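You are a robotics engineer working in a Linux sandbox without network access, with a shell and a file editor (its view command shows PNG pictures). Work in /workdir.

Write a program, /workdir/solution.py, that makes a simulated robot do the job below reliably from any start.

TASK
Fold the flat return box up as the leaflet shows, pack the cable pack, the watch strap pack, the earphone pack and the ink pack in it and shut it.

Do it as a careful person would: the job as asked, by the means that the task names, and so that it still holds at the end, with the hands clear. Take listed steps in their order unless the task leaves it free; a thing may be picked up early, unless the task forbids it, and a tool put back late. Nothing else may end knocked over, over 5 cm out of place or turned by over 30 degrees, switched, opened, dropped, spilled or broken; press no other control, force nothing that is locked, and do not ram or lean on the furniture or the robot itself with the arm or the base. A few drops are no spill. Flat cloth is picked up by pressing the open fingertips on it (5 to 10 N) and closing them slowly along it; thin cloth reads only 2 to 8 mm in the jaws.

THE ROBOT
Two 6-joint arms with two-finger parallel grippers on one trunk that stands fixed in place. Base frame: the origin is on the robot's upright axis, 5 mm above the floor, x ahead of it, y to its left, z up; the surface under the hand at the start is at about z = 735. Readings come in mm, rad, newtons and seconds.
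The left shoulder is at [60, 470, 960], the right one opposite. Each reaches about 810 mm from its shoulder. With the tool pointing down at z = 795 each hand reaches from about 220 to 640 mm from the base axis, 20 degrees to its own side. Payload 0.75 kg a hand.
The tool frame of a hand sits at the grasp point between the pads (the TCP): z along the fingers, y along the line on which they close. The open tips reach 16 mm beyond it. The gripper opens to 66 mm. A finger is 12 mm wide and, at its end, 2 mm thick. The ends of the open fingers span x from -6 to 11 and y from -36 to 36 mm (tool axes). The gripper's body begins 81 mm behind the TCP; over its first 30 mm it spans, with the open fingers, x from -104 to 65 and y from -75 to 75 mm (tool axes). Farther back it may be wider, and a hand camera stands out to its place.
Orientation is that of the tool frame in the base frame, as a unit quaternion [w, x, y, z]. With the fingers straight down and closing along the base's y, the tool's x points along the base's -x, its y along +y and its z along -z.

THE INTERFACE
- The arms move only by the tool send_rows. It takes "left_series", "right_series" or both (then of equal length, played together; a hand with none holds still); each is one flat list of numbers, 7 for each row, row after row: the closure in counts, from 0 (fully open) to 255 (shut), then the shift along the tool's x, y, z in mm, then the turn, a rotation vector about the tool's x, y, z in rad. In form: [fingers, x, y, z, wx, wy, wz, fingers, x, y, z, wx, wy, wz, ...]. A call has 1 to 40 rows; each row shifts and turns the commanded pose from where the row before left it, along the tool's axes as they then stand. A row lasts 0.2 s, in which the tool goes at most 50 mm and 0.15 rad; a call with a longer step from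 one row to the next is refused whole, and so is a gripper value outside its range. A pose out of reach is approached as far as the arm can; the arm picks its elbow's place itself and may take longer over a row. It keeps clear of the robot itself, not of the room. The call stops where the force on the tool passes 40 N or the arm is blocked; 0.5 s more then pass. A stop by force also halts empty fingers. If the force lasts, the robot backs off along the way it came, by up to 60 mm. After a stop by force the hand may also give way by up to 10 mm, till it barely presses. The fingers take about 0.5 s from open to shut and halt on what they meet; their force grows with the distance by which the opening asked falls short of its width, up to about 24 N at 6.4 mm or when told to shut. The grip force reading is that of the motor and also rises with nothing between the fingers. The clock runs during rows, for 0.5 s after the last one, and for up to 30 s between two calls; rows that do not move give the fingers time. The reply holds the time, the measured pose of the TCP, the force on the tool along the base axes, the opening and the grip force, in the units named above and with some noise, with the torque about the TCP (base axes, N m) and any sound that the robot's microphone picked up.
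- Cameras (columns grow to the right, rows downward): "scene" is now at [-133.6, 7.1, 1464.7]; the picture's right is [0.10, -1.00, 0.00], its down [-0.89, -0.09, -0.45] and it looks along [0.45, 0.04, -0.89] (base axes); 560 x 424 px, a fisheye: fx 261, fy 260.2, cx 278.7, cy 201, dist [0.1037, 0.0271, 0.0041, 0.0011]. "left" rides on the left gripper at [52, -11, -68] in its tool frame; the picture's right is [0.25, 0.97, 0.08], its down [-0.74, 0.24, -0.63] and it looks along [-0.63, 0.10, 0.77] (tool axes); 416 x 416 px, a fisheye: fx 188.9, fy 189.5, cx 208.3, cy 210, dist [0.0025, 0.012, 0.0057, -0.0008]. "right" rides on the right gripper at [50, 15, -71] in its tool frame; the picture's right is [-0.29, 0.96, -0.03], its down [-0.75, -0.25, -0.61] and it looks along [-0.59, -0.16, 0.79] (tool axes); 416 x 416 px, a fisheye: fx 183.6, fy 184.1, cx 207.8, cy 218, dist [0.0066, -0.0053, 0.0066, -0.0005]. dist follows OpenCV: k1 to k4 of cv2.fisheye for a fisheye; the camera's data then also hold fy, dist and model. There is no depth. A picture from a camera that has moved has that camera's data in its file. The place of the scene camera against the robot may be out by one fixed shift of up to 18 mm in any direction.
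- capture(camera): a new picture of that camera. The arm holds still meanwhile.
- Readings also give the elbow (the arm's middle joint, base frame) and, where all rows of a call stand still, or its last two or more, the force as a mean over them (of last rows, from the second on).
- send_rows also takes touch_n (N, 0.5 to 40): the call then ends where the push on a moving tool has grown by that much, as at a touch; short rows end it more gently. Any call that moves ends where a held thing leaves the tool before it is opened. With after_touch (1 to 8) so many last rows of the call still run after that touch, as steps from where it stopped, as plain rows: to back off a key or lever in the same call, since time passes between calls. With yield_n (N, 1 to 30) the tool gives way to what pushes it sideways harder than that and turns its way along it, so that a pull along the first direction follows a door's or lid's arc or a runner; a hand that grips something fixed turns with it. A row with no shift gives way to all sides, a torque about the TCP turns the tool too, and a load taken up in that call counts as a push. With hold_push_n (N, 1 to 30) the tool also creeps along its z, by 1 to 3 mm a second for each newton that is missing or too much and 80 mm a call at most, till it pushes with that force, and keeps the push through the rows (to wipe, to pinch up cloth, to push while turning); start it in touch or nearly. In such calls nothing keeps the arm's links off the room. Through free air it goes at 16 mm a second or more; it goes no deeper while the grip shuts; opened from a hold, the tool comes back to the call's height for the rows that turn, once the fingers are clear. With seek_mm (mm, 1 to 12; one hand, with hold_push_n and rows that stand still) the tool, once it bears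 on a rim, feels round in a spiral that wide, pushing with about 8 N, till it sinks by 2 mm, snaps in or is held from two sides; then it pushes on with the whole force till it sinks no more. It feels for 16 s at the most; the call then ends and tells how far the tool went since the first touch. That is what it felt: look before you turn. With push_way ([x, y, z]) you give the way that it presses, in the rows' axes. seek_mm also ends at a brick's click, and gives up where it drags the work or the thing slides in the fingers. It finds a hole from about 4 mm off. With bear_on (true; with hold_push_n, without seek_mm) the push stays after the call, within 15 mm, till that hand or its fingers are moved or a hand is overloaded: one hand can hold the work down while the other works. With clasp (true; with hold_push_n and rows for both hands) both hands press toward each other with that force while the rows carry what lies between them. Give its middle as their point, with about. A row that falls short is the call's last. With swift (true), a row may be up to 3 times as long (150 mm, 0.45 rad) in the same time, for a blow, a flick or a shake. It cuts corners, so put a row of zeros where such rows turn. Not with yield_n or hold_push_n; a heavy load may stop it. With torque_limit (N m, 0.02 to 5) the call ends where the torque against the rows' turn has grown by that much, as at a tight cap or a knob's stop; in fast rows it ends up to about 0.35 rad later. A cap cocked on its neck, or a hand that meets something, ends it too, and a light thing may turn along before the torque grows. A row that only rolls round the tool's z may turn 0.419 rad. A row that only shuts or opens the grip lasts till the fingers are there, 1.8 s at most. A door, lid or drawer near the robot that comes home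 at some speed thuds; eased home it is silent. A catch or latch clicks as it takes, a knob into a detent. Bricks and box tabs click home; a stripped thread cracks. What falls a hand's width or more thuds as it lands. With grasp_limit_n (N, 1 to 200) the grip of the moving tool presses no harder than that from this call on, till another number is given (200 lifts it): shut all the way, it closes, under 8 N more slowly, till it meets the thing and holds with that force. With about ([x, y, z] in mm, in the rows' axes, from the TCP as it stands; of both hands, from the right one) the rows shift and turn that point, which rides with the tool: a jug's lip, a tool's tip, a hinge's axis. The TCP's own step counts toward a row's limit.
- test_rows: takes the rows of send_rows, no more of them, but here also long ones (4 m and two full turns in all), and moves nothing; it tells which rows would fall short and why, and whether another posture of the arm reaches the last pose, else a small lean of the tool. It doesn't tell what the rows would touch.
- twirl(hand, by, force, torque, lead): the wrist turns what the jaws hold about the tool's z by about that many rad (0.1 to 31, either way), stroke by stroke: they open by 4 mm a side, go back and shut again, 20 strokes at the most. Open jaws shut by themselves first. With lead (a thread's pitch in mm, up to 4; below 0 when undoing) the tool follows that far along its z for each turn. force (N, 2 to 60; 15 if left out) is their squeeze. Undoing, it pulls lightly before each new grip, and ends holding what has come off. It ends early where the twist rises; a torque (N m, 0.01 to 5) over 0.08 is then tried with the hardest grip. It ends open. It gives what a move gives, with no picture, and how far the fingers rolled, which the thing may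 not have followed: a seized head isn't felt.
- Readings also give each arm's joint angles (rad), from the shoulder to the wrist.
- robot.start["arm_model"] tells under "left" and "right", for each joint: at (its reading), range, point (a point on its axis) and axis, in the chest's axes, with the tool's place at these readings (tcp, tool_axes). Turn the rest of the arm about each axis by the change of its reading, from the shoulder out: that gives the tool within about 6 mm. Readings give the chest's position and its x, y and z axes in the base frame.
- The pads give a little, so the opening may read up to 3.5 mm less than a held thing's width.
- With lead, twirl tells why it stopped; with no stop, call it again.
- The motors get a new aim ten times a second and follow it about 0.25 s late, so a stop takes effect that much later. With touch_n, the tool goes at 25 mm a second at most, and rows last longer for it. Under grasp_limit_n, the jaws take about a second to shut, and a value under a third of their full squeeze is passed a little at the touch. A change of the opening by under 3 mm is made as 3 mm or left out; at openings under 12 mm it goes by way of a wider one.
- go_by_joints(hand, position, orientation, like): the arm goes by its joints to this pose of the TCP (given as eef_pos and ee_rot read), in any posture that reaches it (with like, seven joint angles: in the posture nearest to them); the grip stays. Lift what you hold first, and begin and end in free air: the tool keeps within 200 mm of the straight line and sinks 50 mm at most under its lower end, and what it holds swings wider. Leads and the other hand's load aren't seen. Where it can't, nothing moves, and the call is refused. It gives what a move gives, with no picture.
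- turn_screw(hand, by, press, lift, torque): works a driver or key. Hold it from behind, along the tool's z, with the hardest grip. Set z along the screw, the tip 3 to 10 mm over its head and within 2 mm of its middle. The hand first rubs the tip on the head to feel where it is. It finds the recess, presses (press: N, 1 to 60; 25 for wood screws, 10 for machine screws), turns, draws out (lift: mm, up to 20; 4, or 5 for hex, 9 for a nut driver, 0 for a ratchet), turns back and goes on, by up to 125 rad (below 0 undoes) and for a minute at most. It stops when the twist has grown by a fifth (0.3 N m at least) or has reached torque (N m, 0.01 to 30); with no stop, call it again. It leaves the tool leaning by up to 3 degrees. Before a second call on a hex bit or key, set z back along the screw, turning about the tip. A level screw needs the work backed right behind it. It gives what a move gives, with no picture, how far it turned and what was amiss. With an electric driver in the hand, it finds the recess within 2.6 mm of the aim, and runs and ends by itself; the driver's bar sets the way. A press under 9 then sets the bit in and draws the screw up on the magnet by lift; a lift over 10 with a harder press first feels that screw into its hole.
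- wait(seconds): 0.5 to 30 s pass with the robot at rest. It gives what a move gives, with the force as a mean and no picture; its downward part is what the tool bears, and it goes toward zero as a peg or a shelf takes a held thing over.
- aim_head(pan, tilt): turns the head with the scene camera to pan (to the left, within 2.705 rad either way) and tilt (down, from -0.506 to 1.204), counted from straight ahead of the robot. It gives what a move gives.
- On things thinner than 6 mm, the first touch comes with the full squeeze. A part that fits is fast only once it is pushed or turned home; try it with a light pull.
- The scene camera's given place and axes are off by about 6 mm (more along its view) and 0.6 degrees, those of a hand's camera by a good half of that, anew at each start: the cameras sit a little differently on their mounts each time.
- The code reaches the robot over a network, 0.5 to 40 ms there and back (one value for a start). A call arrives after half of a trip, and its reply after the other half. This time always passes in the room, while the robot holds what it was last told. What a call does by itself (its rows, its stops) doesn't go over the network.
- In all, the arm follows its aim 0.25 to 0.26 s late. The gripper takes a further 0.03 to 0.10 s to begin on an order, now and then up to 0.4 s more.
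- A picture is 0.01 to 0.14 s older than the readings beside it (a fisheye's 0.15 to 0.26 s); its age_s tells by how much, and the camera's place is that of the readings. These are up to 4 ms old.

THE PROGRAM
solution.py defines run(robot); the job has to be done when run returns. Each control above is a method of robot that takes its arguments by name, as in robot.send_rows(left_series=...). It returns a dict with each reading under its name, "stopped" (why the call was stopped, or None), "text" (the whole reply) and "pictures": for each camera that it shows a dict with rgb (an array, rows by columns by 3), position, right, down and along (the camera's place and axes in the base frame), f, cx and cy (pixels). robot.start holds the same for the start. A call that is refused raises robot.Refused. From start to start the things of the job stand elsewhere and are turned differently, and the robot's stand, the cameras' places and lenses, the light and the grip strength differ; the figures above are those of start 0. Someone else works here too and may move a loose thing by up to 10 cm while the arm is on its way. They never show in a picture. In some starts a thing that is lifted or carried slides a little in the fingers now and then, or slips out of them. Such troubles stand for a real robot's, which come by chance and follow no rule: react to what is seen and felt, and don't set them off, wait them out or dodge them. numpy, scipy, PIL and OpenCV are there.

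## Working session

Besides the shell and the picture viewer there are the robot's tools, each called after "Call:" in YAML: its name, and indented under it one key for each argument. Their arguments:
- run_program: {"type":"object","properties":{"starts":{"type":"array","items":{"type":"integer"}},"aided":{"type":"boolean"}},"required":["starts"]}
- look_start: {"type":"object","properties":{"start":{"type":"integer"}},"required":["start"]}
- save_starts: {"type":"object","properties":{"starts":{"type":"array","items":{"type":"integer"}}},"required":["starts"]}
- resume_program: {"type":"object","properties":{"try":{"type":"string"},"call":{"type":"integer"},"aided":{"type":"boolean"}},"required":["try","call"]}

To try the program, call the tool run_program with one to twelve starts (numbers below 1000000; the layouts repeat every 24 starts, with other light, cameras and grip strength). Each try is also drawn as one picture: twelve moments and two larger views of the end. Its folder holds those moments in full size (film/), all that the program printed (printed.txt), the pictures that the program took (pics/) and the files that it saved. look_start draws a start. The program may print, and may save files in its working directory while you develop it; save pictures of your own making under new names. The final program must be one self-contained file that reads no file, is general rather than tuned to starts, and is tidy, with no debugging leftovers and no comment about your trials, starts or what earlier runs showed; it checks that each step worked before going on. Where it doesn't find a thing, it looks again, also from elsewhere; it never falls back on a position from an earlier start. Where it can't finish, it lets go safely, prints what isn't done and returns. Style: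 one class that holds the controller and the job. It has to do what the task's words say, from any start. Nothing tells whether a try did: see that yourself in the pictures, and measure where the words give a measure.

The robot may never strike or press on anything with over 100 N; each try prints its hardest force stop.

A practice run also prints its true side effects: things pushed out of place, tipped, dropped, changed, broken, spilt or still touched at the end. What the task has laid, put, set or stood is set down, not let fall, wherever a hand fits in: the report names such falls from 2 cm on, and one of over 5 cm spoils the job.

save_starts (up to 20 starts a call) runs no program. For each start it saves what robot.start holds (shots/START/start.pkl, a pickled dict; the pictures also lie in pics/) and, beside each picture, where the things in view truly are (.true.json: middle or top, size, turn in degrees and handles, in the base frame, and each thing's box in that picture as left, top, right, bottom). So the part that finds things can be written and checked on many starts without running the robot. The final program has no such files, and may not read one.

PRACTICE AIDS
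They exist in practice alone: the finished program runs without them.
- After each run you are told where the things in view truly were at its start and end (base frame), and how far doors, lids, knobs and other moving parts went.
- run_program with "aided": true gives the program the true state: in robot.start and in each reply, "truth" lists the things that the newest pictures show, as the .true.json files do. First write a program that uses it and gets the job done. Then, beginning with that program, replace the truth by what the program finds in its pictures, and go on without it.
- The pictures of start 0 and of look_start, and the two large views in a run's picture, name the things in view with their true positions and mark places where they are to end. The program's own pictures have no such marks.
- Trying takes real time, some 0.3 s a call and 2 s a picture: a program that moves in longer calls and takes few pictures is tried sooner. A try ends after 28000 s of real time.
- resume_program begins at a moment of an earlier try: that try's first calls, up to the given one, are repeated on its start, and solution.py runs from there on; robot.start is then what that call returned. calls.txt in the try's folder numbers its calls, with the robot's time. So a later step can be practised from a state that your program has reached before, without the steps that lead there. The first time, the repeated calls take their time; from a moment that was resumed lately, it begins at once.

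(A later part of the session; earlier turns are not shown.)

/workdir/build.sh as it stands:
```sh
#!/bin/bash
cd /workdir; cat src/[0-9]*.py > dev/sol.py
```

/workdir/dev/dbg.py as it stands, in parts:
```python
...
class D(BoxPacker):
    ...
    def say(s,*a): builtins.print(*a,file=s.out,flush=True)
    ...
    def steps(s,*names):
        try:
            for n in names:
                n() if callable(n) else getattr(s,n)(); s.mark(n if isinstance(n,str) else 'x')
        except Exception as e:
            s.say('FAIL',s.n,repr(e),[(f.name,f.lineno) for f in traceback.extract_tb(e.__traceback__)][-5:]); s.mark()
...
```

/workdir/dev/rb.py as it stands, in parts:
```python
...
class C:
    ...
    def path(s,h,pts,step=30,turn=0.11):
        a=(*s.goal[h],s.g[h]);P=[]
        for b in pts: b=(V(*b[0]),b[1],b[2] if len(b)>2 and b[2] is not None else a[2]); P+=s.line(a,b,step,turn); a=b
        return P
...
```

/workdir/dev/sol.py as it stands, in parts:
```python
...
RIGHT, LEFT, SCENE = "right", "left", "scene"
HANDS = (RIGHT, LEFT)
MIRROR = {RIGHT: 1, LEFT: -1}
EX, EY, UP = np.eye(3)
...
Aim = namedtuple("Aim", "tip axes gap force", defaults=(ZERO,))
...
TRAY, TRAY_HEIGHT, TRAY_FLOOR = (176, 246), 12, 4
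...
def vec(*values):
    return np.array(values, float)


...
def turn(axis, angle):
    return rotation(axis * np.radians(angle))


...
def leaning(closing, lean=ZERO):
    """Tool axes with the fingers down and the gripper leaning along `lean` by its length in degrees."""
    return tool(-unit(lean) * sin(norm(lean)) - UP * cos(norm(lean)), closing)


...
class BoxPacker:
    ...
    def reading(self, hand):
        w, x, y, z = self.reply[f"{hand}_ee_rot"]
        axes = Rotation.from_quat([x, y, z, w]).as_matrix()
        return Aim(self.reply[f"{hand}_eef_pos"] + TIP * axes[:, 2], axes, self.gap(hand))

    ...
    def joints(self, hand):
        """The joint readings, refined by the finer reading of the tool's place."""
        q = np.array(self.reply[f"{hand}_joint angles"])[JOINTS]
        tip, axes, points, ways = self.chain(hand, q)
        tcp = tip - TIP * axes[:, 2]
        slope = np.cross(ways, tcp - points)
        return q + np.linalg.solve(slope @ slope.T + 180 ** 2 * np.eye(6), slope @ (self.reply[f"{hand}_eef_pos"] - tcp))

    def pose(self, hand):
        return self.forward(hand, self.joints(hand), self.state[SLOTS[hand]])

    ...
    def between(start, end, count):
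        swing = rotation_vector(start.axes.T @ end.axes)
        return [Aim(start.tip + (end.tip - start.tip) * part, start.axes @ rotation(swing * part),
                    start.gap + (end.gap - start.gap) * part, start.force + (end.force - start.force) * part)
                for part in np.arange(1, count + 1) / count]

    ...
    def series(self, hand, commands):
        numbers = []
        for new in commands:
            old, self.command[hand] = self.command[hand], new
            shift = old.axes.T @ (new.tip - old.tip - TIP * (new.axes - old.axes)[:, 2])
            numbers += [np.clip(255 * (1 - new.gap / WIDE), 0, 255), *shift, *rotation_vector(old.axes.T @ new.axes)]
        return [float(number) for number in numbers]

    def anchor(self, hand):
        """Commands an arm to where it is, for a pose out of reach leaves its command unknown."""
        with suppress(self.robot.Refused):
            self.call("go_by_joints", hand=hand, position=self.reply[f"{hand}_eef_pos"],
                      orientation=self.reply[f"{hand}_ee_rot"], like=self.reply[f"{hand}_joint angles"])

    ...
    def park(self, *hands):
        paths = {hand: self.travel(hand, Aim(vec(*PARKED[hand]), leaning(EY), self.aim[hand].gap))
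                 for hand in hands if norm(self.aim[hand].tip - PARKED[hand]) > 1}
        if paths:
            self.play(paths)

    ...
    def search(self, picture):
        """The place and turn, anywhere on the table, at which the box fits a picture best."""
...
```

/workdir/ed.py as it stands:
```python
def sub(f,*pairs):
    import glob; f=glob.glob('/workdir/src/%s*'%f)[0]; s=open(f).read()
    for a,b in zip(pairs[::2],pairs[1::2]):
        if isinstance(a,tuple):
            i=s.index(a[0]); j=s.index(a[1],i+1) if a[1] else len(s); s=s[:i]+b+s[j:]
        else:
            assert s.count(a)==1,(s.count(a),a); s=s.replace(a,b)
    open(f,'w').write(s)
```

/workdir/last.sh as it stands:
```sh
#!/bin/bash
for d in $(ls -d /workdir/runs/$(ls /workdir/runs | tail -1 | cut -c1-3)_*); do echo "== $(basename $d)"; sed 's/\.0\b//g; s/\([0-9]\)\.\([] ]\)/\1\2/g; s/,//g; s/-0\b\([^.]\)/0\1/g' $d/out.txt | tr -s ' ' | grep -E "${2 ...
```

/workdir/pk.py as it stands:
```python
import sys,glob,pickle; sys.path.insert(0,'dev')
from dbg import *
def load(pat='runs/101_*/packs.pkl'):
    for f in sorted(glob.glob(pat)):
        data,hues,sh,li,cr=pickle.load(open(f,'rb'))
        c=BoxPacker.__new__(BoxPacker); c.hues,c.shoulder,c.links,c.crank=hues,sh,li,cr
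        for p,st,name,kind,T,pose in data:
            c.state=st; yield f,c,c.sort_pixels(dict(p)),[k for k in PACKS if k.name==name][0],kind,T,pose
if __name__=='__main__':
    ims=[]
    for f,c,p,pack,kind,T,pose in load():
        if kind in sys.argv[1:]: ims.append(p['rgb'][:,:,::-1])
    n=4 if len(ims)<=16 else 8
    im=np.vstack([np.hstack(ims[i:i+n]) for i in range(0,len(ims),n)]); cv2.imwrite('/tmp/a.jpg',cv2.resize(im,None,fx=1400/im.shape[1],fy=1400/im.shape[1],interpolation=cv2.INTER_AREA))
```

Call:
resume_program:
  try: "103_start28"
  call: 441
  aided: true

```text
start 28: the program ran to its end; ended at 973 s after 33 calls; force stops 0; side effects: none; picture: runs/108_start28/film.png
truly, at the start (base frame, mm): flat return box middle [315.0, -120.0, 736.0], turned -89.0 degrees; cable pack middle [302.0, 94.0, 747.0], turned -144.0 degrees; flat return box inside top [317.0, -120.0, 737.0], turned -89.0 degrees; watch strap pack middle [304.0, 173.0, 747.0], turned -143.0 degrees; earphone pack middle [401.0, 97.0, 748.0], turned 105.0 degrees; ink pack middle [412.0, 186.0, 748.0], turned 105.0 degrees; goods tray middle [359.0, 134.0, 740.0], turned 91.0 degrees; flat return box back wall middle [407.0, -118.0, 736.0], turned to -0.0 degrees (shut 90.0, open 0.0); flat return box right side middle [317.0, -229.0, 736.0], turned to 0.0 degrees (shut 90.0, open 0.0); flat return box front wall middle [223.0, -121.0, 736.0], turned to -0.0 degrees (shut 90.0, open 0.0); flat return box left side middle [314.0, -11.0, 736.0], turned to 0.0 degrees (shut 90.0, open 0.0); flat return box wall top middle [198.0, -122.0, 736.0], turned to -0.0 degrees (shut 90.0, open 0.0); flat return box right back ear middle [408.0, -227.0, 736.0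], turned to 0.0 degrees (shut 90.0, open 0.0); flat return box right front ear middle [223.0, -230.0, 736.0], turned to -0.0 degrees (shut 90.0, open 0.0); flat return box left back ear middle [405.0, -10.0, 736.0], turned to 0.0 degrees (shut 90.0, open 0.0); flat return box inner wall middle [172.0, -122.0, 736.0], turned to 0.0 degrees (shut 90.0, open 0.0)
truly, at the end (base frame, mm): flat return box middle [319.0, -166.0, 736.0], turned -167.0 degrees; cable pack middle [362.0, -187.0, 746.0], turned 103.0 degrees; flat return box inside top [320.0, -168.0, 737.0], turned -167.0 degrees; watch strap pack middle [290.0, -207.0, 746.0], turned 103.0 degrees; earphone pack middle [210.0, -54.0, 744.0], turned 1.0 degrees; ink pack middle [412.0, 186.0, 748.0], turned 105.0 degrees; flat return box right front ear middle [248.0, -114.0, 759.0], turned to 89.6 degrees (shut 90.0, open 0.0); flat return box wall top middle [305.0, -102.0, 782.0], turned to 79.4 degrees (shut 90.0, open 0.0); flat return box front wall middle [304.0, -98.0, 759.0], turned to 89.5 degrees (shut 90.0, open 0.0); flat return box inner wall middle [306.0, -105.0, 760.0], turned to 99.5 degrees (shut 90.0, open 0.0); flat return box right side middle [235.0, -185.0, 759.0], turned to 89.6 degrees (shut 90.0, open 0.0); flat return box right back ear middle [274.0, -246.0, 758.0], turned to 85.1 degrees (shut 90.0, open 0.0); flat return box left side middle [404.0, -147.0, 759.0], turned to 89.1 degrees (shut 90.0, open 0.0); flat return box back wall middle [338.0, -251.0, 750.0], turned to 38.0 degrees (shut 90.0, open 0.0); flat return box left back ear middle [394.0, -218.0, 759.0], turned to 86.1 degrees (shut 90.0, open 0.0); goods tray middle [359.0, 134.0, 740.0], turned 91.0 degrees
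truly, parts that move: flat return box back wall turns from 90 (shut) to 0 (open) degrees: -0 at the start, -0 to 38 on the way, 38 at the end; flat return box right side turns from 90 (shut) to 0 (open) degrees: 0 at the start, 0 to 89.6 on the way, 89.6 at the end; flat return box front wall turns from 90 (shut) to 0 (open) degrees: -0 at the start, -0 to 89.5 on the way, 89.5 at the end; flat return box left side turns from 90 (shut) to 0 (open) degrees: 0 at the start, 0 to 89.1 on the way, 89.1 at the end; flat return box wall top turns from 90 (shut) to 0 (open) degrees: -0 at the start, -0 to 79.4 on the way, 79.4 at the end; flat return box right back ear turns from 90 (shut) to 0 (open) degrees: 0 at the start, 0 to 85.1 on the way, 85.1 at the end; flat return box right front ear turns from 90 (shut) to 0 (open) degrees: -0 at the start, -0 to 89.6 on the way, 89.6 at the end; flat return box left back ear turns from 90 (shut) to 0 (open) degrees: 0 at the start, 0 to 86.1 on the way, 86.1 at the end
```

```bash
cd /workdir && ./last.sh 60
```

```text
== 108_start28
[-4.5 6.8 -3.8]
[-0.9 1.7 1.9]
 >> 448 send right hand out of reach approached as far as the arm can: row 8 (row 8: the arm would meet the robot's body; short by 11 mm and
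 >> 451 send right hand out of reach approached as far as the arm can: row 1 (row 1: the arm would meet the robot's body; short by 7 mm and 
 >> 454 send right hand out of reach approached as far as the arm can: row 1 (row 1: the arm would meet the robot's body; short by 8 mm and 
 >> 457 send right hand out of reach approached as far as the arm can: row 1 (row 1: the arm would meet the robot's body; short by 10 mm and
 >> 460 send right hand out of reach approached as far as the arm can: row 1 (row 1: the arm would meet the robot's body; short by 12 mm and
 >> 463 send right hand out of reach approached as far as the arm can: row 1 (row 1: the arm would meet the robot's body; short by 14 mm and
 >> 466 send right hand out of reach approached as far as the arm can: row 1 (row 1: the arm would meet the robot's body; short by 17 mm and
 >> 469 send right hand out of reach approached as far as the arm can: row 1 (row 1: the arm would meet the robot's body; short by 18 mm and
 >> 472 send right hand out of reach approached as far as the arm can: row 1 (row 1: the arm would meet the robot's body; short by 20 mm and
FAIL 474 RuntimeError("a hand doesn't get where it should") [('hover' 1284) ('fly' 496) ('play' 37) ('play' 454) ('require' 253)]
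```

```bash
cd /workdir && ls runs/108_start28 runs/108_start28/film && grep -n "^44[6-9]" runs/108_start28/calls.txt | cut -c1-200; grep -o "right hand out of reach[^\"]*" runs/108_start28/calls.txt | head -2 | cut -c1-600
```

```text
runs/108_start28:
calls.txt
film
film.png
k0447.pkl
out.txt
pics
printed.txt
solution.py
state_474.pkl

runs/108_start28/film:
00_937s.png
01_937s.png
02_937s.png
03_937s.png
04_937s.png
05_937s.png
06_973s.png
07_973s.png
08_973s.png
09_973s.png
10_973s.png
11_973s.png
446:446 950.8 s send_rows
447:447 950.8 s capture
448:448 953.8 s send_rows
449:449 954.5 s go_by_joints
```

View /workdir/runs/108_start28/film.png

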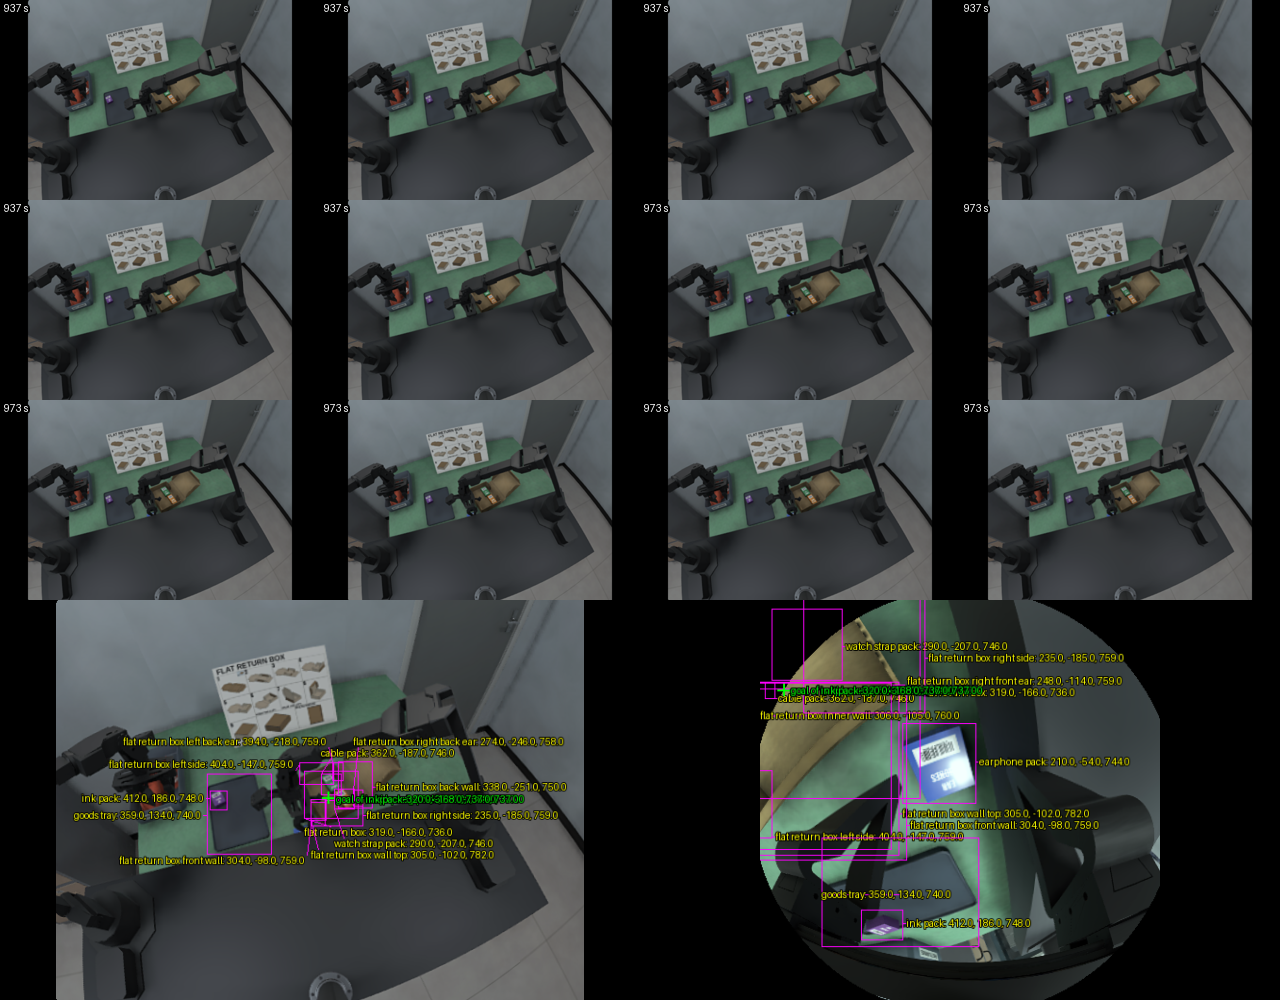

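```bash
cd /workdir && cat > solution.py <<'E'
import sys; sys.path.insert(0,'/workdir/dev')
from dbg import *
def run(robot):
    c=D(robot,('103_start28',441))
    c.anchor(RIGHT)
    for h in HANDS: c.command[h]=c.reading(h)
    c.aim[RIGHT]=Aim(*c.pose(RIGHT),64); c.wanted[RIGHT]=c.joints(RIGHT)
    c.park(RIGHT)
    first=[1]
    def ok(h,aim):
        keep=dict(c.command)
        mid=aim._replace(tip=vec(330,aim.tip[1],aim.tip[2]+60))
        rows=c.series(h,c.between(c.command[h],mid,3)+[aim._replace(tip=vec(330,*aim.tip[1:])),aim]); c.command=keep
        t=robot.test_rows(**{h+'_series':rows})['text']
        if first and 'body' in t: c.say(t[:600]); first.clear()
        m=re.search(r"row 5: ([^;]*); short by (\d+)",t)
        return (int(m[2])+int(aim.tip[0]),m[1][-6:]) if m else (0,'')
    for h,y in((RIGHT,-54),(RIGHT,-250),(LEFT,100)):
      for z in (745,805,860,920):
        c.say(h,y,z,[(yaw,*ok(h,Aim(vec(100,y,z),turn(UP,MIRROR[h]*yaw)@leaning(EY),60))) for yaw in (0,45,90,135,170)])
E
```

```text
(no output)
```

Call:
resume_program:
  try: "103_start28"
  call: 441

```text
start 28: the program ran to its end; ended at 946 s after 62 calls; force stops 0; side effects: none; picture: runs/109_start28/film.png
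truly, at the start (base frame, mm): flat return box middle [315.0, -120.0, 736.0], turned -89.0 degrees; cable pack middle [302.0, 94.0, 747.0], turned -144.0 degrees; flat return box inside top [317.0, -120.0, 737.0], turned -89.0 degrees; watch strap pack middle [304.0, 173.0, 747.0], turned -143.0 degrees; earphone pack middle [401.0, 97.0, 748.0], turned 105.0 degrees; ink pack middle [412.0, 186.0, 748.0], turned 105.0 degrees; goods tray middle [359.0, 134.0, 740.0], turned 91.0 degrees; flat return box back wall middle [407.0, -118.0, 736.0], turned to -0.0 degrees (shut 90.0, open 0.0); flat return box right side middle [317.0, -229.0, 736.0], turned to 0.0 degrees (shut 90.0, open 0.0); flat return box front wall middle [223.0, -121.0, 736.0], turned to -0.0 degrees (shut 90.0, open 0.0); flat return box left side middle [314.0, -11.0, 736.0], turned to 0.0 degrees (shut 90.0, open 0.0); flat return box wall top middle [198.0, -122.0, 736.0], turned to -0.0 degrees (shut 90.0, open 0.0); flat return box right back ear middle [408.0, -227.0, 736.0], turned to 0.0 degrees (shut 90.0, open 0.0); flat return box right front ear middle [223.0, -230.0, 736.0], turned to -0.0 degrees (shut 90.0, open 0.0); flat return box left back ear middle [405.0, -10.0, 736.0], turned to 0.0 degrees (shut 90.0, open 0.0); flat return box inner wall middle [172.0, -122.0, 736.0], turned to 0.0 degrees (shut 90.0, open 0.0)
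truly, at the end (base frame, mm): flat return box middle [319.0, -166.0, 736.0], turned -167.0 degrees; cable pack middle [362.0, -187.0, 746.0], turned 103.0 degrees; flat return box inside top [320.0, -168.0, 737.0], turned -167.0 degrees; watch strap pack middle [290.0, -207.0, 746.0], turned 103.0 degrees; earphone pack middle [210.0, -54.0, 744.0], turned 1.0 degrees; ink pack middle [412.0, 186.0, 748.0], turned 105.0 degrees; flat return box lid flap middle [363.0, -361.0, 860.0], turned to 69.6 degrees (shut 90.0, open 0.0); flat return box right lid wing middle [272.0, -327.0, 818.0], turned to 92.6 degrees (shut 90.0, open 0.0); flat return box lid middle [353.0, -318.0, 803.0], turned to -0.1 degrees (shut 90.0, open 0.0); flat return box left lid wing middle [431.0, -292.0, 818.0], turned to 89.9 degrees (shut 90.0, open 0.0); goods tray middle [359.0, 134.0, 740.0], turned 91.0 degrees; flat return box back wall middle [338.0, -251.0, 750.0], turned to 38.0 degrees (shut 90.0, open 0.0); flat return box right back ear middle [274.0, -246.0, 758.0], turned to 85.1 degrees (shut 90.0, open 0.0); flat return box left back ear middle [394.0, -218.0, 759.0], turned to 86.1 degrees (shut 90.0, open 0.0); red t-shirt middle [546.0, 411.0, 771.0], its own corners (two of the hem, then the upper outer ends) [[478.0, 413.0, 740.0], [540.0, 411.0, 740.0], [586.0, 323.0, 740.0], [485.0, 469.0, 739.0]], the middle of its top edge [650.0, 394.0, 740.0], 19% lying open; flat return box right side middle [235.0, -185.0, 759.0], turned to 89.6 degrees (shut 90.0, open 0.0)
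truly, parts that move: flat return box back wall turns from 90 (shut) to 0 (open) degrees: -0 at the start, -0 to 38 on the way, 38 at the end; flat return box right side turns from 90 (shut) to 0 (open) degrees: 0 at the start, 0 to 89.6 on the way, 89.6 at the end; flat return box front wall turns from 90 (shut) to 0 (open) degrees: -0 at the start, -0 to 89.5 on the way, 89.5 at the end; flat return box left side turns from 90 (shut) to 0 (open) degrees: 0 at the start, 0 to 89.1 on the way, 89.1 at the end; flat return box wall top turns from 90 (shut) to 0 (open) degrees: -0 at the start, -0 to 79.4 on the way, 79.4 at the end; flat return box right back ear turns from 90 (shut) to 0 (open) degrees: 0 at the start, 0 to 85.1 on the way, 85.1 at the end; flat return box right front ear turns from 90 (shut) to 0 (open) degrees: -0 at the start, -0 to 89.6 on the way, 89.6 at the end; flat return box left back ear turns from 90 (shut) to 0 (open) degrees: 0 at the start, 0 to 86.1 on the way, 86.1 at the end
```

```bash
cd /workdir && ./last.sh 60
```

```text
== 109_start28
right hand would fall short: row 5 (row 5: the arm would meet the robot's body; short by 135 mm and 0 rad; no clear posture reaches the last pose from here)
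right -54 745 [(0 235 's body') (45 239 's body') (90 251 's body') (135 242 's body') (170 215 's body')]
right -54 805 [(0 192 's body') (45 221 's body') (90 224 's body') (135 219 's body') (170 198 's body')]
right -54 860 [(0 0 '') (45 0 '') (90 0 '') (135 0 '') (170 0 '')]
right -54 920 [(0 0 '') (45 0 '') (90 0 '') (135 0 '') (170 0 '')]
right -250 745 [(0 236 's body') (45 240 's body') (90 252 's body') (135 242 's body') (170 215 's body')]
right -250 805 [(0 193 's body') (45 221 's body') (90 225 's body') (135 219 's body') (170 198 's body')]
right -250 860 [(0 0 '') (45 0 '') (90 0 '') (135 0 '') (170 0 '')]
right -250 920 [(0 0 '') (45 0 '') (90 0 '') (135 0 '') (170 0 '')]
left 100 745 [(0 204 's body') (45 231 's body') (90 228 's body') (135 231 's body') (170 211 's body')]
left 100 805 [(0 189 's body') (45 211 's body') (90 214 's body') (135 209 's body') (170 192 's body')]
left 100 860 [(0 0 '') (45 0 '') (90 0 '') (135 0 '') (170 0 '')]
left 100 920 [(0 0 '') (45 0 '') (90 0 '') (135 0 '') (170 0 '')]
```

```bash
cd /workdir && python - <<'E'
from ed import sub
sub(4,"np.clip((245 - block[0]) / 1.8, 0, 20) * EX","np.clip((270 - block[0]) / 1.6, 0, 35) * EX",
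"block[2] - TRAY_FLOOR, 0, *block[4:])","block[2] - TRAY_FLOOR, 90, *block[4:])")
E
./build.sh; cat > full.py <<'E'
import sys; sys.path.insert(0,'/workdir/dev')
from dbg import *
def run(robot):
    c=D(robot); c.verbose=['press_shut']; c.watch=['back wall','lid','wall top','inner wall']
    c.steps('prepare','fold_sides','fold_front','fold_back','pack_all','shut','finish')
E
cp full.py solution.py
```

```text
(no output)
```

Call:
run_program:
  starts: [25,28,26,27]
  aided: true

```text
start 25: the program ran to its end; ended at 1134 s after 544 calls; force stops 0; side effects: none; picture: runs/110_start25/film.png
truly, at the start (base frame, mm): flat return box middle [343.0, -191.0, 744.0], turned -106.0 degrees; cable pack middle [370.0, 57.0, 756.0], turned -146.0 degrees; flat return box inside top [345.0, -192.0, 745.0], turned -106.0 degrees; watch strap pack middle [375.0, 141.0, 756.0], turned -53.0 degrees; earphone pack middle [481.0, 36.0, 756.0], turned -149.0 degrees; ink pack middle [484.0, 135.0, 756.0], turned -168.0 degrees; goods tray middle [422.0, 88.0, 748.0], turned 82.0 degrees; flat return box left side middle [373.0, -86.0, 744.0], turned to 0.0 degrees (shut 90.0, open 0.0); flat return box left front ear middle [282.0, -61.0, 744.0], turned to -0.0 degrees (shut 90.0, open 0.0); flat return box front wall middle [255.0, -166.0, 744.0], turned to -0.0 degrees (shut 90.0, open 0.0); flat return box wall top middle [230.0, -159.0, 744.0], turned to -0.0 degrees (shut 90.0, open 0.0); flat return box inner wall middle [205.0, -153.0, 744.0], turned to -0.0 degrees (shut 90.0, open 0.0); flat return box left back ear middle [460.0, -111.0, 744.0], turned to 0.0 degrees (shut 90.0, open 0.0); flat return box back wall middle [431.0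, -216.0, 744.0], turned to -0.0 degrees (shut 90.0, open 0.0); flat return box right side middle [314.0, -296.0, 744.0], turned to 0.0 degrees (shut 90.0, open 0.0); flat return box right front ear middle [223.0, -271.0, 744.0], turned to -0.0 degrees (shut 90.0, open 0.0)
truly, at the end (base frame, mm): flat return box middle [319.0, -168.0, 744.0], turned -171.0 degrees; cable pack middle [359.0, -190.0, 755.0], turned -81.0 degrees; flat return box inside top [319.0, -170.0, 745.0], turned -171.0 degrees; ink pack middle [341.0, -141.0, 755.0], turned 100.0 degrees; flat return box back wall middle [330.0, -238.0, 767.0], turned to 87.2 degrees (shut 90.0, open 0.0); goods tray middle [420.0, 82.0, 748.0], turned 82.0 degrees; flat return box left back ear middle [390.0, -224.0, 767.0], turned to 89.3 degrees (shut 90.0, open 0.0); flat return box lid middle [320.0, -176.0, 789.0], turned to 92.6 degrees (shut 90.0, open 0.0); flat return box right lid wing middle [240.0, -185.0, 772.0], turned to 93.9 degrees (shut 90.0, open 0.0); flat return box right side middle [234.0, -182.0, 767.0], turned to 89.7 degrees (shut 90.0, open 0.0); flat return box left lid wing middle [399.0, -160.0, 772.0], turned to 95.2 degrees (shut 90.0, open 0.0); flat return box left side middle [405.0, -155.0, 767.0], turned to 89.5 degrees (shut 90.0, open 0.0); flat return box wall top middle [309.0, -103.0, 789.0], turned to 88.0 degrees (shut 90.0, open 0.0); flat return box lid flap middle [310.0, -111.0, 771.0], turned to 86.9 degrees (shut 90.0, open 0.0); flat return box inner wall middle [309.0, -107.0, 767.0], turned to 91.1 degrees (shut 90.0, open 0.0); flat return box right front ear middle [252.0, -112.0, 767.0], turned to 89.6 degrees (shut 90.0, open 0.0)
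truly, parts that move: flat return box left side turns from 90 (shut) to 0 (open) degrees: 0 at the start, 0 to 141.8 on the way, 89.5 at the end; flat return box left front ear turns from 90 (shut) to 0 (open) degrees: -0 at the start, -11.7 to 152.9 on the way, 89.6 at the end; flat return box front wall turns from 90 (shut) to 0 (open) degrees: -0 at the start, -0.1 to 90.7 on the way, 89.3 at the end; flat return box wall top turns from 90 (shut) to 0 (open) degrees: -0 at the start, -0 to 89.5 on the way, 88 at the end; flat return box inner wall turns from 90 (shut) to 0 (open) degrees: -0 at the start, -0.1 to 125.5 on the way, 91.1 at the end; flat return box left back ear turns from 90 (shut) to 0 (open) degrees: 0 at the start, -12 to 152.4 on the way, 89.3 at the end; flat return box back wall turns from 90 (shut) to 0 (open) degrees: -0 at the start, -1.1 to 90.6 on the way, 87.2 at the end; flat return box right side turns from 90 (shut) to 0 (open) degrees: 0 at the start, 0 to 147 on the way, 89.7 at the end

start 28: the program ran to its end; ended at 897 s after 402 calls; force stops 0; side effects: none; picture: runs/110_start28/film.png
truly, at the start (base frame, mm): flat return box middle [315.0, -120.0, 736.0], turned -89.0 degrees; cable pack middle [302.0, 94.0, 747.0], turned -144.0 degrees; flat return box inside top [317.0, -120.0, 737.0], turned -89.0 degrees; watch strap pack middle [304.0, 173.0, 747.0], turned -143.0 degrees; earphone pack middle [401.0, 97.0, 748.0], turned 105.0 degrees; ink pack middle [412.0, 186.0, 748.0], turned 105.0 degrees; goods tray middle [359.0, 134.0, 740.0], turned 91.0 degrees; flat return box back wall middle [407.0, -118.0, 736.0], turned to -0.0 degrees (shut 90.0, open 0.0); flat return box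 right side middle [317.0, -229.0, 736.0], turned to 0.0 degrees (shut 90.0, open 0.0); flat return box front wall middle [223.0, -121.0, 736.0], turned to -0.0 degrees (shut 90.0, open 0.0); flat return box left side middle [314.0, -11.0, 736.0], turned to 0.0 degrees (shut 90.0, open 0.0); flat return box wall top middle [198.0, -122.0, 736.0], turned to -0.0 degrees (shut 90.0, open 0.0); flat return box right back ear middle [408.0, -227.0, 736.0], turned to 0.0 degrees (shut 90.0, open 0.0); flat return box right front ear middle [223.0, -230.0, 736.0], turned to -0.0 degrees (shut 90.0, open 0.0); flat return box left back ear middle [405.0, -10.0, 736.0], turned to 0.0 degrees (shut 90.0, open 0.0); flat return box inner wall middle [172.0, -122.0, 736.0], turned to 0.0 degrees (shut 90.0, open 0.0)
truly, at the end (base frame, mm): flat return box middle [316.0, -168.0, 736.0], turned -170.0 degrees; cable pack middle [326.0, -8.0, 743.0], turned -90.0 degrees; flat return box inside top [317.0, -170.0, 737.0], turned -170.0 degrees; watch strap pack middle [304.0, 172.0, 747.0], turned -142.0 degrees; earphone pack middle [401.0, 96.0, 748.0], turned 105.0 degrees; ink pack middle [413.0, 186.0, 748.0], turned 105.0 degrees; flat return box wall top middle [305.0, -103.0, 782.0], turned to 79.7 degrees (shut 90.0, open 0.0); flat return box front wall middle [304.0, -100.0, 759.0], turned to 89.5 degrees (shut 90.0, open 0.0); flat return box inner wall middle [306.0, -107.0, 760.0], turned to 99.3 degrees (shut 90.0, open 0.0); flat return box right side middle [231.0, -183.0, 759.0], turned to 90.3 degrees (shut 90.0, open 0.0); flat return box left side middle [402.0, -153.0, 759.0], turned to 89.2 degrees (shut 90.0, open 0.0); flat return box right back ear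 middle [268.0, -244.0, 758.0], turned to 88.3 degrees (shut 90.0, open 0.0); flat return box left back ear middle [388.0, -223.0, 759.0], turned to 87.9 degrees (shut 90.0, open 0.0); flat return box back wall middle [331.0, -254.0, 750.0], turned to 38.6 degrees (shut 90.0, open 0.0); goods tray middle [359.0, 134.0, 740.0], turned 91.0 degrees; flat return box right lid wing middle [264.0, -325.0, 819.0], turned to 101.2 degrees (shut 90.0, open 0.0)
truly, parts that move: flat return box back wall turns from 90 (shut) to 0 (open) degrees: -0 at the start, -1.6 to 79.3 on the way, 38.6 at the end; flat return box right side turns from 90 (shut) to 0 (open) degrees: 0 at the start, 0 to 148.5 on the way, 90.3 at the end; flat return box front wall turns from 90 (shut) to 0 (open) degrees: -0 at the start, -0.1 to 90.7 on the way, 89.5 at the end; flat return box left side turns from 90 (shut) to 0 (open) degrees: 0 at the start, 0 to 141.8 on the way, 89.2 at the end; flat return box wall top turns from 90 (shut) to 0 (open) degrees: -0 at the start, -3 to 85.8 on the way, 79.7 at the end; flat return box right back ear turns from 90 (shut) to 0 (open) degrees: 0 at the start, -29.4 to 152.6 on the way, 88.3 at the end; flat return box right front ear turns from 90 (shut) to 0 (open) degrees: -0 at the start, -28.7 to 153.1 on the way, 89.6 at the end; flat return box left back ear turns from 90 (shut) to 0 (open) degrees: 0 at the start, -12.1 to 152 on the way, 87.9 at the end

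start 26: the program ran to its end; ended at 1191 s after 577 calls; force stops 0; side effects: none; picture: runs/110_start26/film.png
truly, at the start (base frame, mm): flat return box middle [451.0, -268.0, 745.0], turned -133.0 degrees; cable pack middle [393.0, -22.0, 756.0], turned -171.0 degrees; flat return box inside top [452.0, -269.0, 747.0], turned -133.0 degrees; watch strap pack middle [329.0, 12.0, 756.0], turned 2.0 degrees; earphone pack middle [486.0, 44.0, 758.0], turned 75.0 degrees; ink pack middle [422.0, 102.0, 757.0], turned 129.0 degrees; goods tray middle [404.0, 31.0, 750.0], turned 125.0 degrees; flat return box front wall middle [384.0, -206.0, 745.0], turned to -0.0 degrees (shut 90.0, open 0.0); flat return box wall top middle [364.0, -189.0, 745.0], turned to -0.0 degrees (shut 90.0, open 0.0); flat return box inner wall middle [346.0, -171.0, 745.0], turned to 0.0 degrees (shut 90.0, open 0.0); flat return box right front ear middle [308.0, -285.0, 745.0], turned to -0.0 degrees (shut 90.0, open 0.0); flat return box right side middle [377.0, -349.0, 745.0], turned to 0.0 degrees (shut 90.0, open 0.0); flat return box left front ear middle [455.0, -124.0, 745.0], turned to -0.0 degrees (shut 90.0, open 0.0); flat return box left side middle [525.0, -188.0, 745.0], turned to 0.0 degrees (shut 90.0, open 0.0); flat return box back wall middle [519.0, -330.0, 745.0], turned to -0.0 degrees (shut 90.0, open 0.0); flat return box right back ear middle [445.0, -410.0, 745.0], turned to 0.0 degrees (shut 90.0, open 0.0)
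truly, at the end (base frame, mm): flat return box middle [333.0, -217.0, 745.0], turned -170.0 degrees; flat return box inside top [333.0, -218.0, 747.0], turned -170.0 degrees; ink pack middle [356.0, -186.0, 756.0], turned 100.0 degrees; flat return box back wall middle [345.0, -286.0, 768.0], turned to 87.2 degrees (shut 90.0, open 0.0); flat return box lid middle [334.0, -224.0, 791.0], turned to 92.3 degrees (shut 90.0, open 0.0); flat return box right lid wing middle [254.0, -234.0, 774.0], turned to 93.4 degrees (shut 90.0, open 0.0); flat return box right side middle [248.0, -231.0, 768.0], turned to 89.5 degrees (shut 90.0, open 0.0); flat return box left side middle [419.0, -202.0, 768.0], turned to 89.5 degrees (shut 90.0, open 0.0); goods tray middle [406.0, 31.0, 750.0], turned 126.0 degrees; flat return box wall top middle [322.0, -151.0, 791.0], turned to 90.0 degrees (shut 90.0, open 0.0); flat return box lid flap middle [323.0, -160.0, 773.0], turned to 87.1 degrees (shut 90.0, open 0.0); flat return box inner wall middle [323.0, -155.0, 768.0], turned to 89.1 degrees (shut 90.0, open 0.0); flat return box right front ear middle [265.0, -161.0, 768.0], turned to 89.6 degrees (shut 90.0, open 0.0); flat return box front wall middle [322.0, -148.0, 768.0], turned to 89.3 degrees (shut 90.0, open 0.0); red t-shirt middle [664.0, 284.0, 781.0], its own corners (two of the hem, then the upper outer ends) [[596.0, 291.0, 750.0], [657.0, 284.0, 750.0], [697.0, 193.0, 750.0], [607.0, 346.0, 749.0]], the middle of its top edge [766.0, 259.0, 750.0], 19% lying open; returns basket middle [672.0, 275.0, 778.0], turned -90.0 degrees
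truly, parts that move: flat return box front wall turns from 90 (shut) to 0 (open) degrees: -0 at the start, -0 to 90.6 on the way, 89.3 at the end; flat return box wall top turns from 90 (shut) to 0 (open) degrees: -0 at the start, -0 to 91.6 on the way, 90 at the end; flat return box inner wall turns from 90 (shut) to 0 (open) degrees: 0 at the start, -0.1 to 125.1 on the way, 89.1 at the end; flat return box right front ear turns from 90 (shut) to 0 (open) degrees: -0 at the start, -27.8 to 153.1 on the way, 89.6 at the end; flat return box right side turns from 90 (shut) to 0 (open) degrees: 0 at the start, 0 to 146 on the way, 89.5 at the end; flat return box left front ear turns from 90 (shut) to 0 (open) degrees: -0 at the start, -10.5 to 160.5 on the way, 89.6 at the end; flat return box left side turns from 90 (shut) to 0 (open) degrees: 0 at the start, 0 to 141.3 on the way, 89.5 at the end; flat return box back wall turns from 90 (shut) to 0 (open) degrees: -0 at the start, -2.2 to 90.6 on the way, 87.2 at the end

start 27: the program ran to its end; ended at 833 s after 368 calls; force stops 1, the hardest at 40 N; side effects: the hand isn't clear of flat box; picture: runs/110_start27/film.png
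truly, at the start (base frame, mm): flat return box middle [336.0, -150.0, 745.0], turned 178.0 degrees; cable pack middle [326.0, 67.0, 756.0], turned 176.0 degrees; flat return box inside top [336.0, -151.0, 746.0], turned 178.0 degrees; watch strap pack middle [352.0, 150.0, 756.0], turned -91.0 degrees; earphone pack middle [420.0, 80.0, 758.0], turned -179.0 degrees; ink pack middle [449.0, 161.0, 757.0], turned -91.0 degrees; goods tray middle [391.0, 103.0, 749.0], turned 88.0 degrees; flat return box front wall middle [339.0, -58.0, 745.0], turned to -0.0 degrees (shut 90.0, open 0.0); flat return box right front ear middle [230.0, -52.0, 745.0], turned to -0.0 degrees (shut 90.0, open 0.0); flat return box inner wall middle [340.0, -7.0, 745.0], turned to 0.0 degrees (shut 90.0, open 0.0); flat return box wall top middle [340.0, -32.0, 745.0], turned to -0.0 degrees (shut 90.0, open 0.0); flat return box right side middle [227.0, -147.0, 745.0], turned to 0.0 degrees (shut 90.0, open 0.0); flat return box left front ear middle [448.0, -59.0, 745.0], turned to -0.0 degrees (shut 90.0, open 0.0); flat return box right back ear middle [225.0, -238.0, 745.0], turned to 0.0 degrees (shut 90.0, open 0.0); flat return box back wall middle [334.0, -241.0, 745.0], turned to -0.0 degrees (shut 90.0, open 0.0); flat return box left side middle [445.0, -153.0, 745.0], turned to 0.0 degrees (shut 90.0, open 0.0)
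truly, at the end (base frame, mm): flat return box middle [292.0, -150.0, 745.0], turned 173.0 degrees; cable pack middle [292.0, 96.0, 756.0], turned 176.0 degrees; flat return box inside top [292.0, -152.0, 746.0], turned 173.0 degrees; watch strap pack middle [317.0, 180.0, 756.0], turned -91.0 degrees; earphone pack middle [386.0, 110.0, 758.0], turned -178.0 degrees; ink pack middle [415.0, 190.0, 757.0], turned -91.0 degrees; flat return box left side middle [378.0, -161.0, 767.0], turned to 88.9 degrees (shut 90.0, open 0.0); flat return box left back ear middle [344.0, -224.0, 768.0], turned to 88.6 degrees (shut 90.0, open 0.0); flat return box inner wall middle [300.0, -88.0, 769.0], turned to 99.8 degrees (shut 90.0, open 0.0); flat return box front wall middle [301.0, -81.0, 767.0], turned to 89.5 degrees (shut 90.0, open 0.0); flat return box wall top middle [300.0, -84.0, 791.0], turned to 79.1 degrees (shut 90.0, open 0.0); flat return box back wall middle [281.0, -236.0, 759.0], turned to 40.1 degrees (shut 90.0, open 0.0); flat return box right back ear middle [223.0, -208.0, 767.0], turned to 88.3 degrees (shut 90.0, open 0.0); flat return box right lid wing middle [195.0, -282.0, 830.0], turned to 101.4 degrees (shut 90.0, open 0.0); flat return box right side middle [206.0, -139.0, 767.0], turned to 89.7 degrees (shut 90.0, open 0.0); flat return box lid flap middle [264.0, -362.0, 869.0], turned to -0.5 degrees (shut 90.0, open 0.0)
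truly, parts that move: flat return box front wall turns from 90 (shut) to 0 (open) degrees: -0 at the start, -0.2 to 90.6 on the way, 89.5 at the end; flat return box right front ear turns from 90 (shut) to 0 (open) degrees: -0 at the start, -26.6 to 153.6 on the way, 89.6 at the end; flat return box inner wall turns from 90 (shut) to 0 (open) degrees: 0 at the start, -0.1 to 126.1 on the way, 99.8 at the end; flat return box wall top turns from 90 (shut) to 0 (open) degrees: -0 at the start, -2.2 to 85.7 on the way, 79.1 at the end; flat return box right side turns from 90 (shut) to 0 (open) degrees: 0 at the start, 0 to 147.4 on the way, 89.7 at the end; flat return box left front ear turns from 90 (shut) to 0 (open) degrees: -0 at the start, -13.8 to 159.4 on the way, 89.6 at the end; flat return box right back ear turns from 90 (shut) to 0 (open) degrees: 0 at the start, -27.1 to 152.8 on the way, 88.3 at the end; flat return box back wall turns from 90 (shut) to 0 (open) degrees: -0 at the start, -1 to 81.3 on the way, 40.1 at the end
```

```bash
cd /workdir; ./last.sh 60 'MARK|FAIL|BAD|>>|:|press'
```

```text
== 110_start25
MARK 57 prepare 90
 >> 107 send stopped in row 18 (right hand): LEFT
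MARK 126 fold_sides 263
 >> 221 send heard: click click
MARK 230 fold_front 482
 >> 321 send stopped in row 20 (right hand): LEFT
MARK 338 fold_back 771
MARK 494 pack_all 1032
MARK 529 shut 1108
MARK 544 finish 1133
== 110_start26
MARK 53 prepare 83
 >> 67 send stopped in row 17 (right hand): LEFT
 >> 68 send stopped in row 1 (right hand): LEFT
left side: it slipped from the fingers
MARK 140 fold_sides 295
 >> 246 send heard: click click
MARK 255 fold_front 540
 >> 346 send stopped in row 20 (right hand): LEFT
MARK 364 fold_back 822
MARK 523 pack_all 1078
MARK 558 shut 1155
MARK 577 finish 1190
== 110_start27
MARK 59 prepare 94
right side: its edge isn't in the fingers
 >> 124 send stopped in row 18 (right hand): LEFT
MARK 142 fold_sides 295
 >> 247 send heard: click click
MARK 256 fold_front 537
 >> 346 send stopped in row 5 (left hand): the force on the tool passed its limit at 40 N (the readings are from after the stop)
left wing: a hand ran into something
FAIL 368 RuntimeError("the left wing doesn't stay folded") [('steps' 72) ('fold_back' 1207) ('fold_wing' 1185) ('bend' 885) ('require' 253)]
== 110_start28
MARK 51 prepare 80
 >> 62 send stopped in row 17 (right hand): LEFT
MARK 113 fold_sides 247
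 >> 211 send heard: click click
MARK 219 fold_front 471
MARK 329 fold_back 766
cable pack: a finger is blocked
FAIL 402 RuntimeError("the cable pack isn't to be seen") [('steps' 72) ('pack_all' 1332) ('stow' 82) ('stow' 1313) ('hover' 1291)]
```

```bash
cd /workdir; cat > lg.sh <<'E'
#!/bin/bash
# lg.sh try_start from to
sed 's/\.0\b//g; s/\([0-9]\)\.\([] ]\)/\1\2/g; s/,//g; s/-0\b\([^.]\)/0\1/g' /workdir/runs/$1/out.txt | tr -s ' ' | awk -v a=${2:-0} -v b=${3:-9999} '{n=($1==">>"||$1=="MARK"||$1=="FAIL"||$1=="BAD")?$2:$1; if(n+0>0)c=n+0; if(c>=a&&c<=b)print}'
E
chmod +x lg.sh; ./lg.sh 110_start27 256; ./lg.sh 110_start28 280; ls runs/110_start27 | grep p03; ls runs/110_start28 | grep k0
```

```text
256 537s [ 341 -216 -94] e -1 -1 0 171/0 fw=89(89) wt=84(85) iw=95(94)
MARK 256 fold_front 537
265 560s [ 323 -167 -167] e -3 -1 0 141/1
271 572s [ 326 -165 -167] e 0 1 0 111/3
282 601s [ 326 -165 -167] e 0 -1 0 128/4 rbe=89(89)
294 632s [ 326 -165 -167] e -1 -1 0 132/3 lbe=90(90)
305 667s [ 324 -164 -167] e -2 0 0 132/0 wt=84(79) iw=95(100) bw=38(38)
312 682s [ 324 -165 -167] e -2 -1 0 142/7 wt=84(79) iw=95(100)
324 709s [ 326 -164 -167] e 0 -1 0 145/5 wt=84(79) iw=95(100) rw=66(66)
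331 736s [ 327 -164 -167] e 1 -2 0 155/0 wt=84(79) iw=95(100) rw=95(102)
342 762s [ 326 -165 -168] e 0 -2 0 211/0 wt=84(79) iw=95(100) lw=67
 >> 346 send stopped in row 5 (left hand): the force on the tool passed its limit at 40 N (the readings are from after the stop)
left wing: a hand ran into something
350 779s [ 326 -164 -168] e 0 -1 0 154/0 wt=84(79) iw=95(100) rw=95(102) lw=66
359 805s [ 306 -159 -177] e 0 -2 0 155/0 wt=84(79) iw=95(100) rw=95(101) lw=67
368 833s [ 287 -154 -187] e -1 -1 0 120/7 wt=84(79) iw=95(100) rw=95(101) lw=66
FAIL 368 RuntimeError("the left wing doesn't stay folded") [('steps' 72) ('fold_back' 1207) ('fold_wing' 1185) ('bend' 885) ('require' 253)]
288 642s [ 320 -166 -168] e -1 -1 0 148/0 wt=84(80) iw=95(99) rw=66(65)
296 673s [ 322 -165 -169] e 1 -2 0 164/0 wt=84(80) iw=95(99) rw=98
307 712s [ 320 -165 -169] e -1 -1 0 135/1 wt=84(80) iw=95(99) lw=66
316 734s [ 320 -166 -169] e -1 -2 0 135/0 wt=84(80) iw=95(99) lw=94
328 759s [ 318 -164 -169] e -3 -1 0 213/0 wt=84(80) iw=95(99) flap=68(67)
MARK 329 fold_back 766
 331 cable s [303 98 36 38 66] q0.05 e -3 2 a0 s0 -3
333 773s [ 319 -167 -169] e -2 -1 0 206/0 wt=84(80) iw=95(99)
cable pack: a finger is blocked
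 368 cable r [326 -5 92 36 64] q0.08 e -5 0 a2 s-2 -5
 372 cable r [311 11 1 34 67] q0.09 e -20 17 a-89 s-4 -2
 376 cable r [326 -7 90 34 65] q0.15 e -5 -1 a0 s-4 -4
 378 cable s [256 237 90 36 67] q0.01 e -75 243 a0 s-2 -2
 381 cable l [343 260 16 32 66] q0.02 e 12 266 a-74 s-6 -3
 384 cable r [326 -8 90 36 65] q0.16 e -4 -2 a0 s-2 -4
 387 cable r [312 10 1 33 65] q0.09 e -19 15 a-89 s-5 -4
 391 cable r [326 -8 90 35 65] q0.15 e -5 -2 a0 s-3 -4
 395 cable r [311 8 178 34 66] q0.08 e -20 14 a88 s-4 -3
 397 cable s [256 236 90 35 67] q0.01 e -75 242 a0 s-3 -2
 399 cable l [342 257 17 33 68] q0.02 e 11 263 a-73 s-5 -1
 402 cable r [327 -7 90 34 65] q0.18 e -4 -1 a0 s-4 -4
FAIL 402 RuntimeError("the cable pack isn't to be seen") [('steps' 72) ('pack_all' 1332) ('stow' 82) ('stow' 1313) ('hover' 1291)]
p0305_right.jpg
p0312_right.jpg
p0324_right.jpg
p0331_right.jpg
p0342_right.jpg
p0350_right.jpg
p0359_right.jpg
p0368_right.jpg
k0331.pkl
k0338.pkl
k0341.pkl
k0349.pkl
k0352.pkl
k0368.pkl
k0372.pkl
k0376.pkl
k0378.pkl
k0381.pkl
k0384.pkl
k0387.pkl
k0391.pkl
k0395.pkl
k0397.pkl
k0399.pkl
k0402.pkl
```

```bash
cd /workdir && cat kk.py; python kk.py 'runs/110_start28/k03[4-7]*'; ls runs/110_start27/film runs/110_start28/film; sed -n '343,366p' runs/110_start28/calls.txt | tr '\n' ';'
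```

```text
import sys; sys.path.insert(0,'/workdir')
from pk import *
ims=[]
for a in sys.argv[1:]:
  for f,c,p,pack,kind,T,(around,reach) in load(a):
    b,q=c.footprint(p,pack,around,reach); t=T.get(pack.name)
    print(f[5:-4],pack.name[:5],kind,b[[0,1,3,4,5]].round(),'q%.2f'%q,t and (np.round(t['centre']),t['yaw'],t['size']))
    im=p['rgb'][:,:,::-1].copy()
    for px in c.pixels(p,border(b)+19*UP,c.state): cv2.circle(im,tuple(np.int32(px+.5)),1,(0,0,255),-1)
    ims.append(cv2.resize(im,(330,330),interpolation=cv2.INTER_AREA))
n=4; ims+=[ims[0]*0]*(-len(ims)%n); cv2.imwrite('/tmp/a.jpg',np.vstack([np.hstack(ims[i:i+n]) for i in range(0,len(ims),n)]))
110_start28/k0341 cable left [289. 123.  36.  38.  66.] q0.32 (array([288., 121., 747.]), -143.0, [38.0, 69.0, 17.0])
110_start28/k0349 cable left [289. 122.  36.  37.  65.] q0.27 (array([288., 121., 747.]), -143.0, [38.0, 69.0, 17.0])
110_start28/k0352 cable left [292. 120.  37.  38.  69.] q0.30 (array([288., 121., 747.]), -143.0, [38.0, 69.0, 17.0])
110_start28/k0368 cable right [326.  -5.  92.  36.  64.] q0.08 (array([326.,  -8., 743.]), -90.0, [38.0, 69.0, 17.0])
110_start28/k0372 cable right [311.  11.   1.  34.  67.] q0.09 (array([326.,  -8., 743.]), -90.0, [38.0, 69.0, 17.0])
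110_start28/k0376 cable right [326.  -7.  90.  34.  65.] q0.15 (array([326.,  -8., 743.]), -90.0, [38.0, 69.0, 17.0])
110_start28/k0378 cable scene [256. 237.  90.  36.  67.] q0.01 (array([326.,  -8., 743.]), -90.0, [38.0, 69.0, 17.0])
runs/110_start27/film:
00_0s.png
01_35s.png
02_69s.png
03_89s.png
04_129s.png
05_187s.png
06_292s.png
07_408s.png
08_533s.png
09_626s.png
10_741s.png
11_833s.png

runs/110_start28/film:
00_0s.png
01_41s.png
02_76s.png
03_106s.png
04_161s.png
05_230s.png
06_327s.png
07_440s.png
08_614s.png
09_728s.png
10_810s.png
11_897s.png
343 786.7 s send_rows;344 787.4 s send_rows;345 789.0 s send_rows;346 790.1 s send_rows;347 792.0 s send_rows;348 795.4 s send_rows;349 795.4 s capture;350 798.3 s send_rows;351 799.1 s send_rows;352 799.1 s capture;353 800.8 s send_rows;354 801.5 s send_rows;355 802.2 s send_rows;356 803.7 s send_rows;357 805.5 s send_rows;358 808.8 s send_rows;359 809.5 s send_rows;360 810.3 s send_rows;361 811.4 s send_rows;362 812.3 s send_rows;363 814.0 s send_rows;364 818.8 s send_rows;365 824.3 s send_rows;366 825.0 s send_rows;
```

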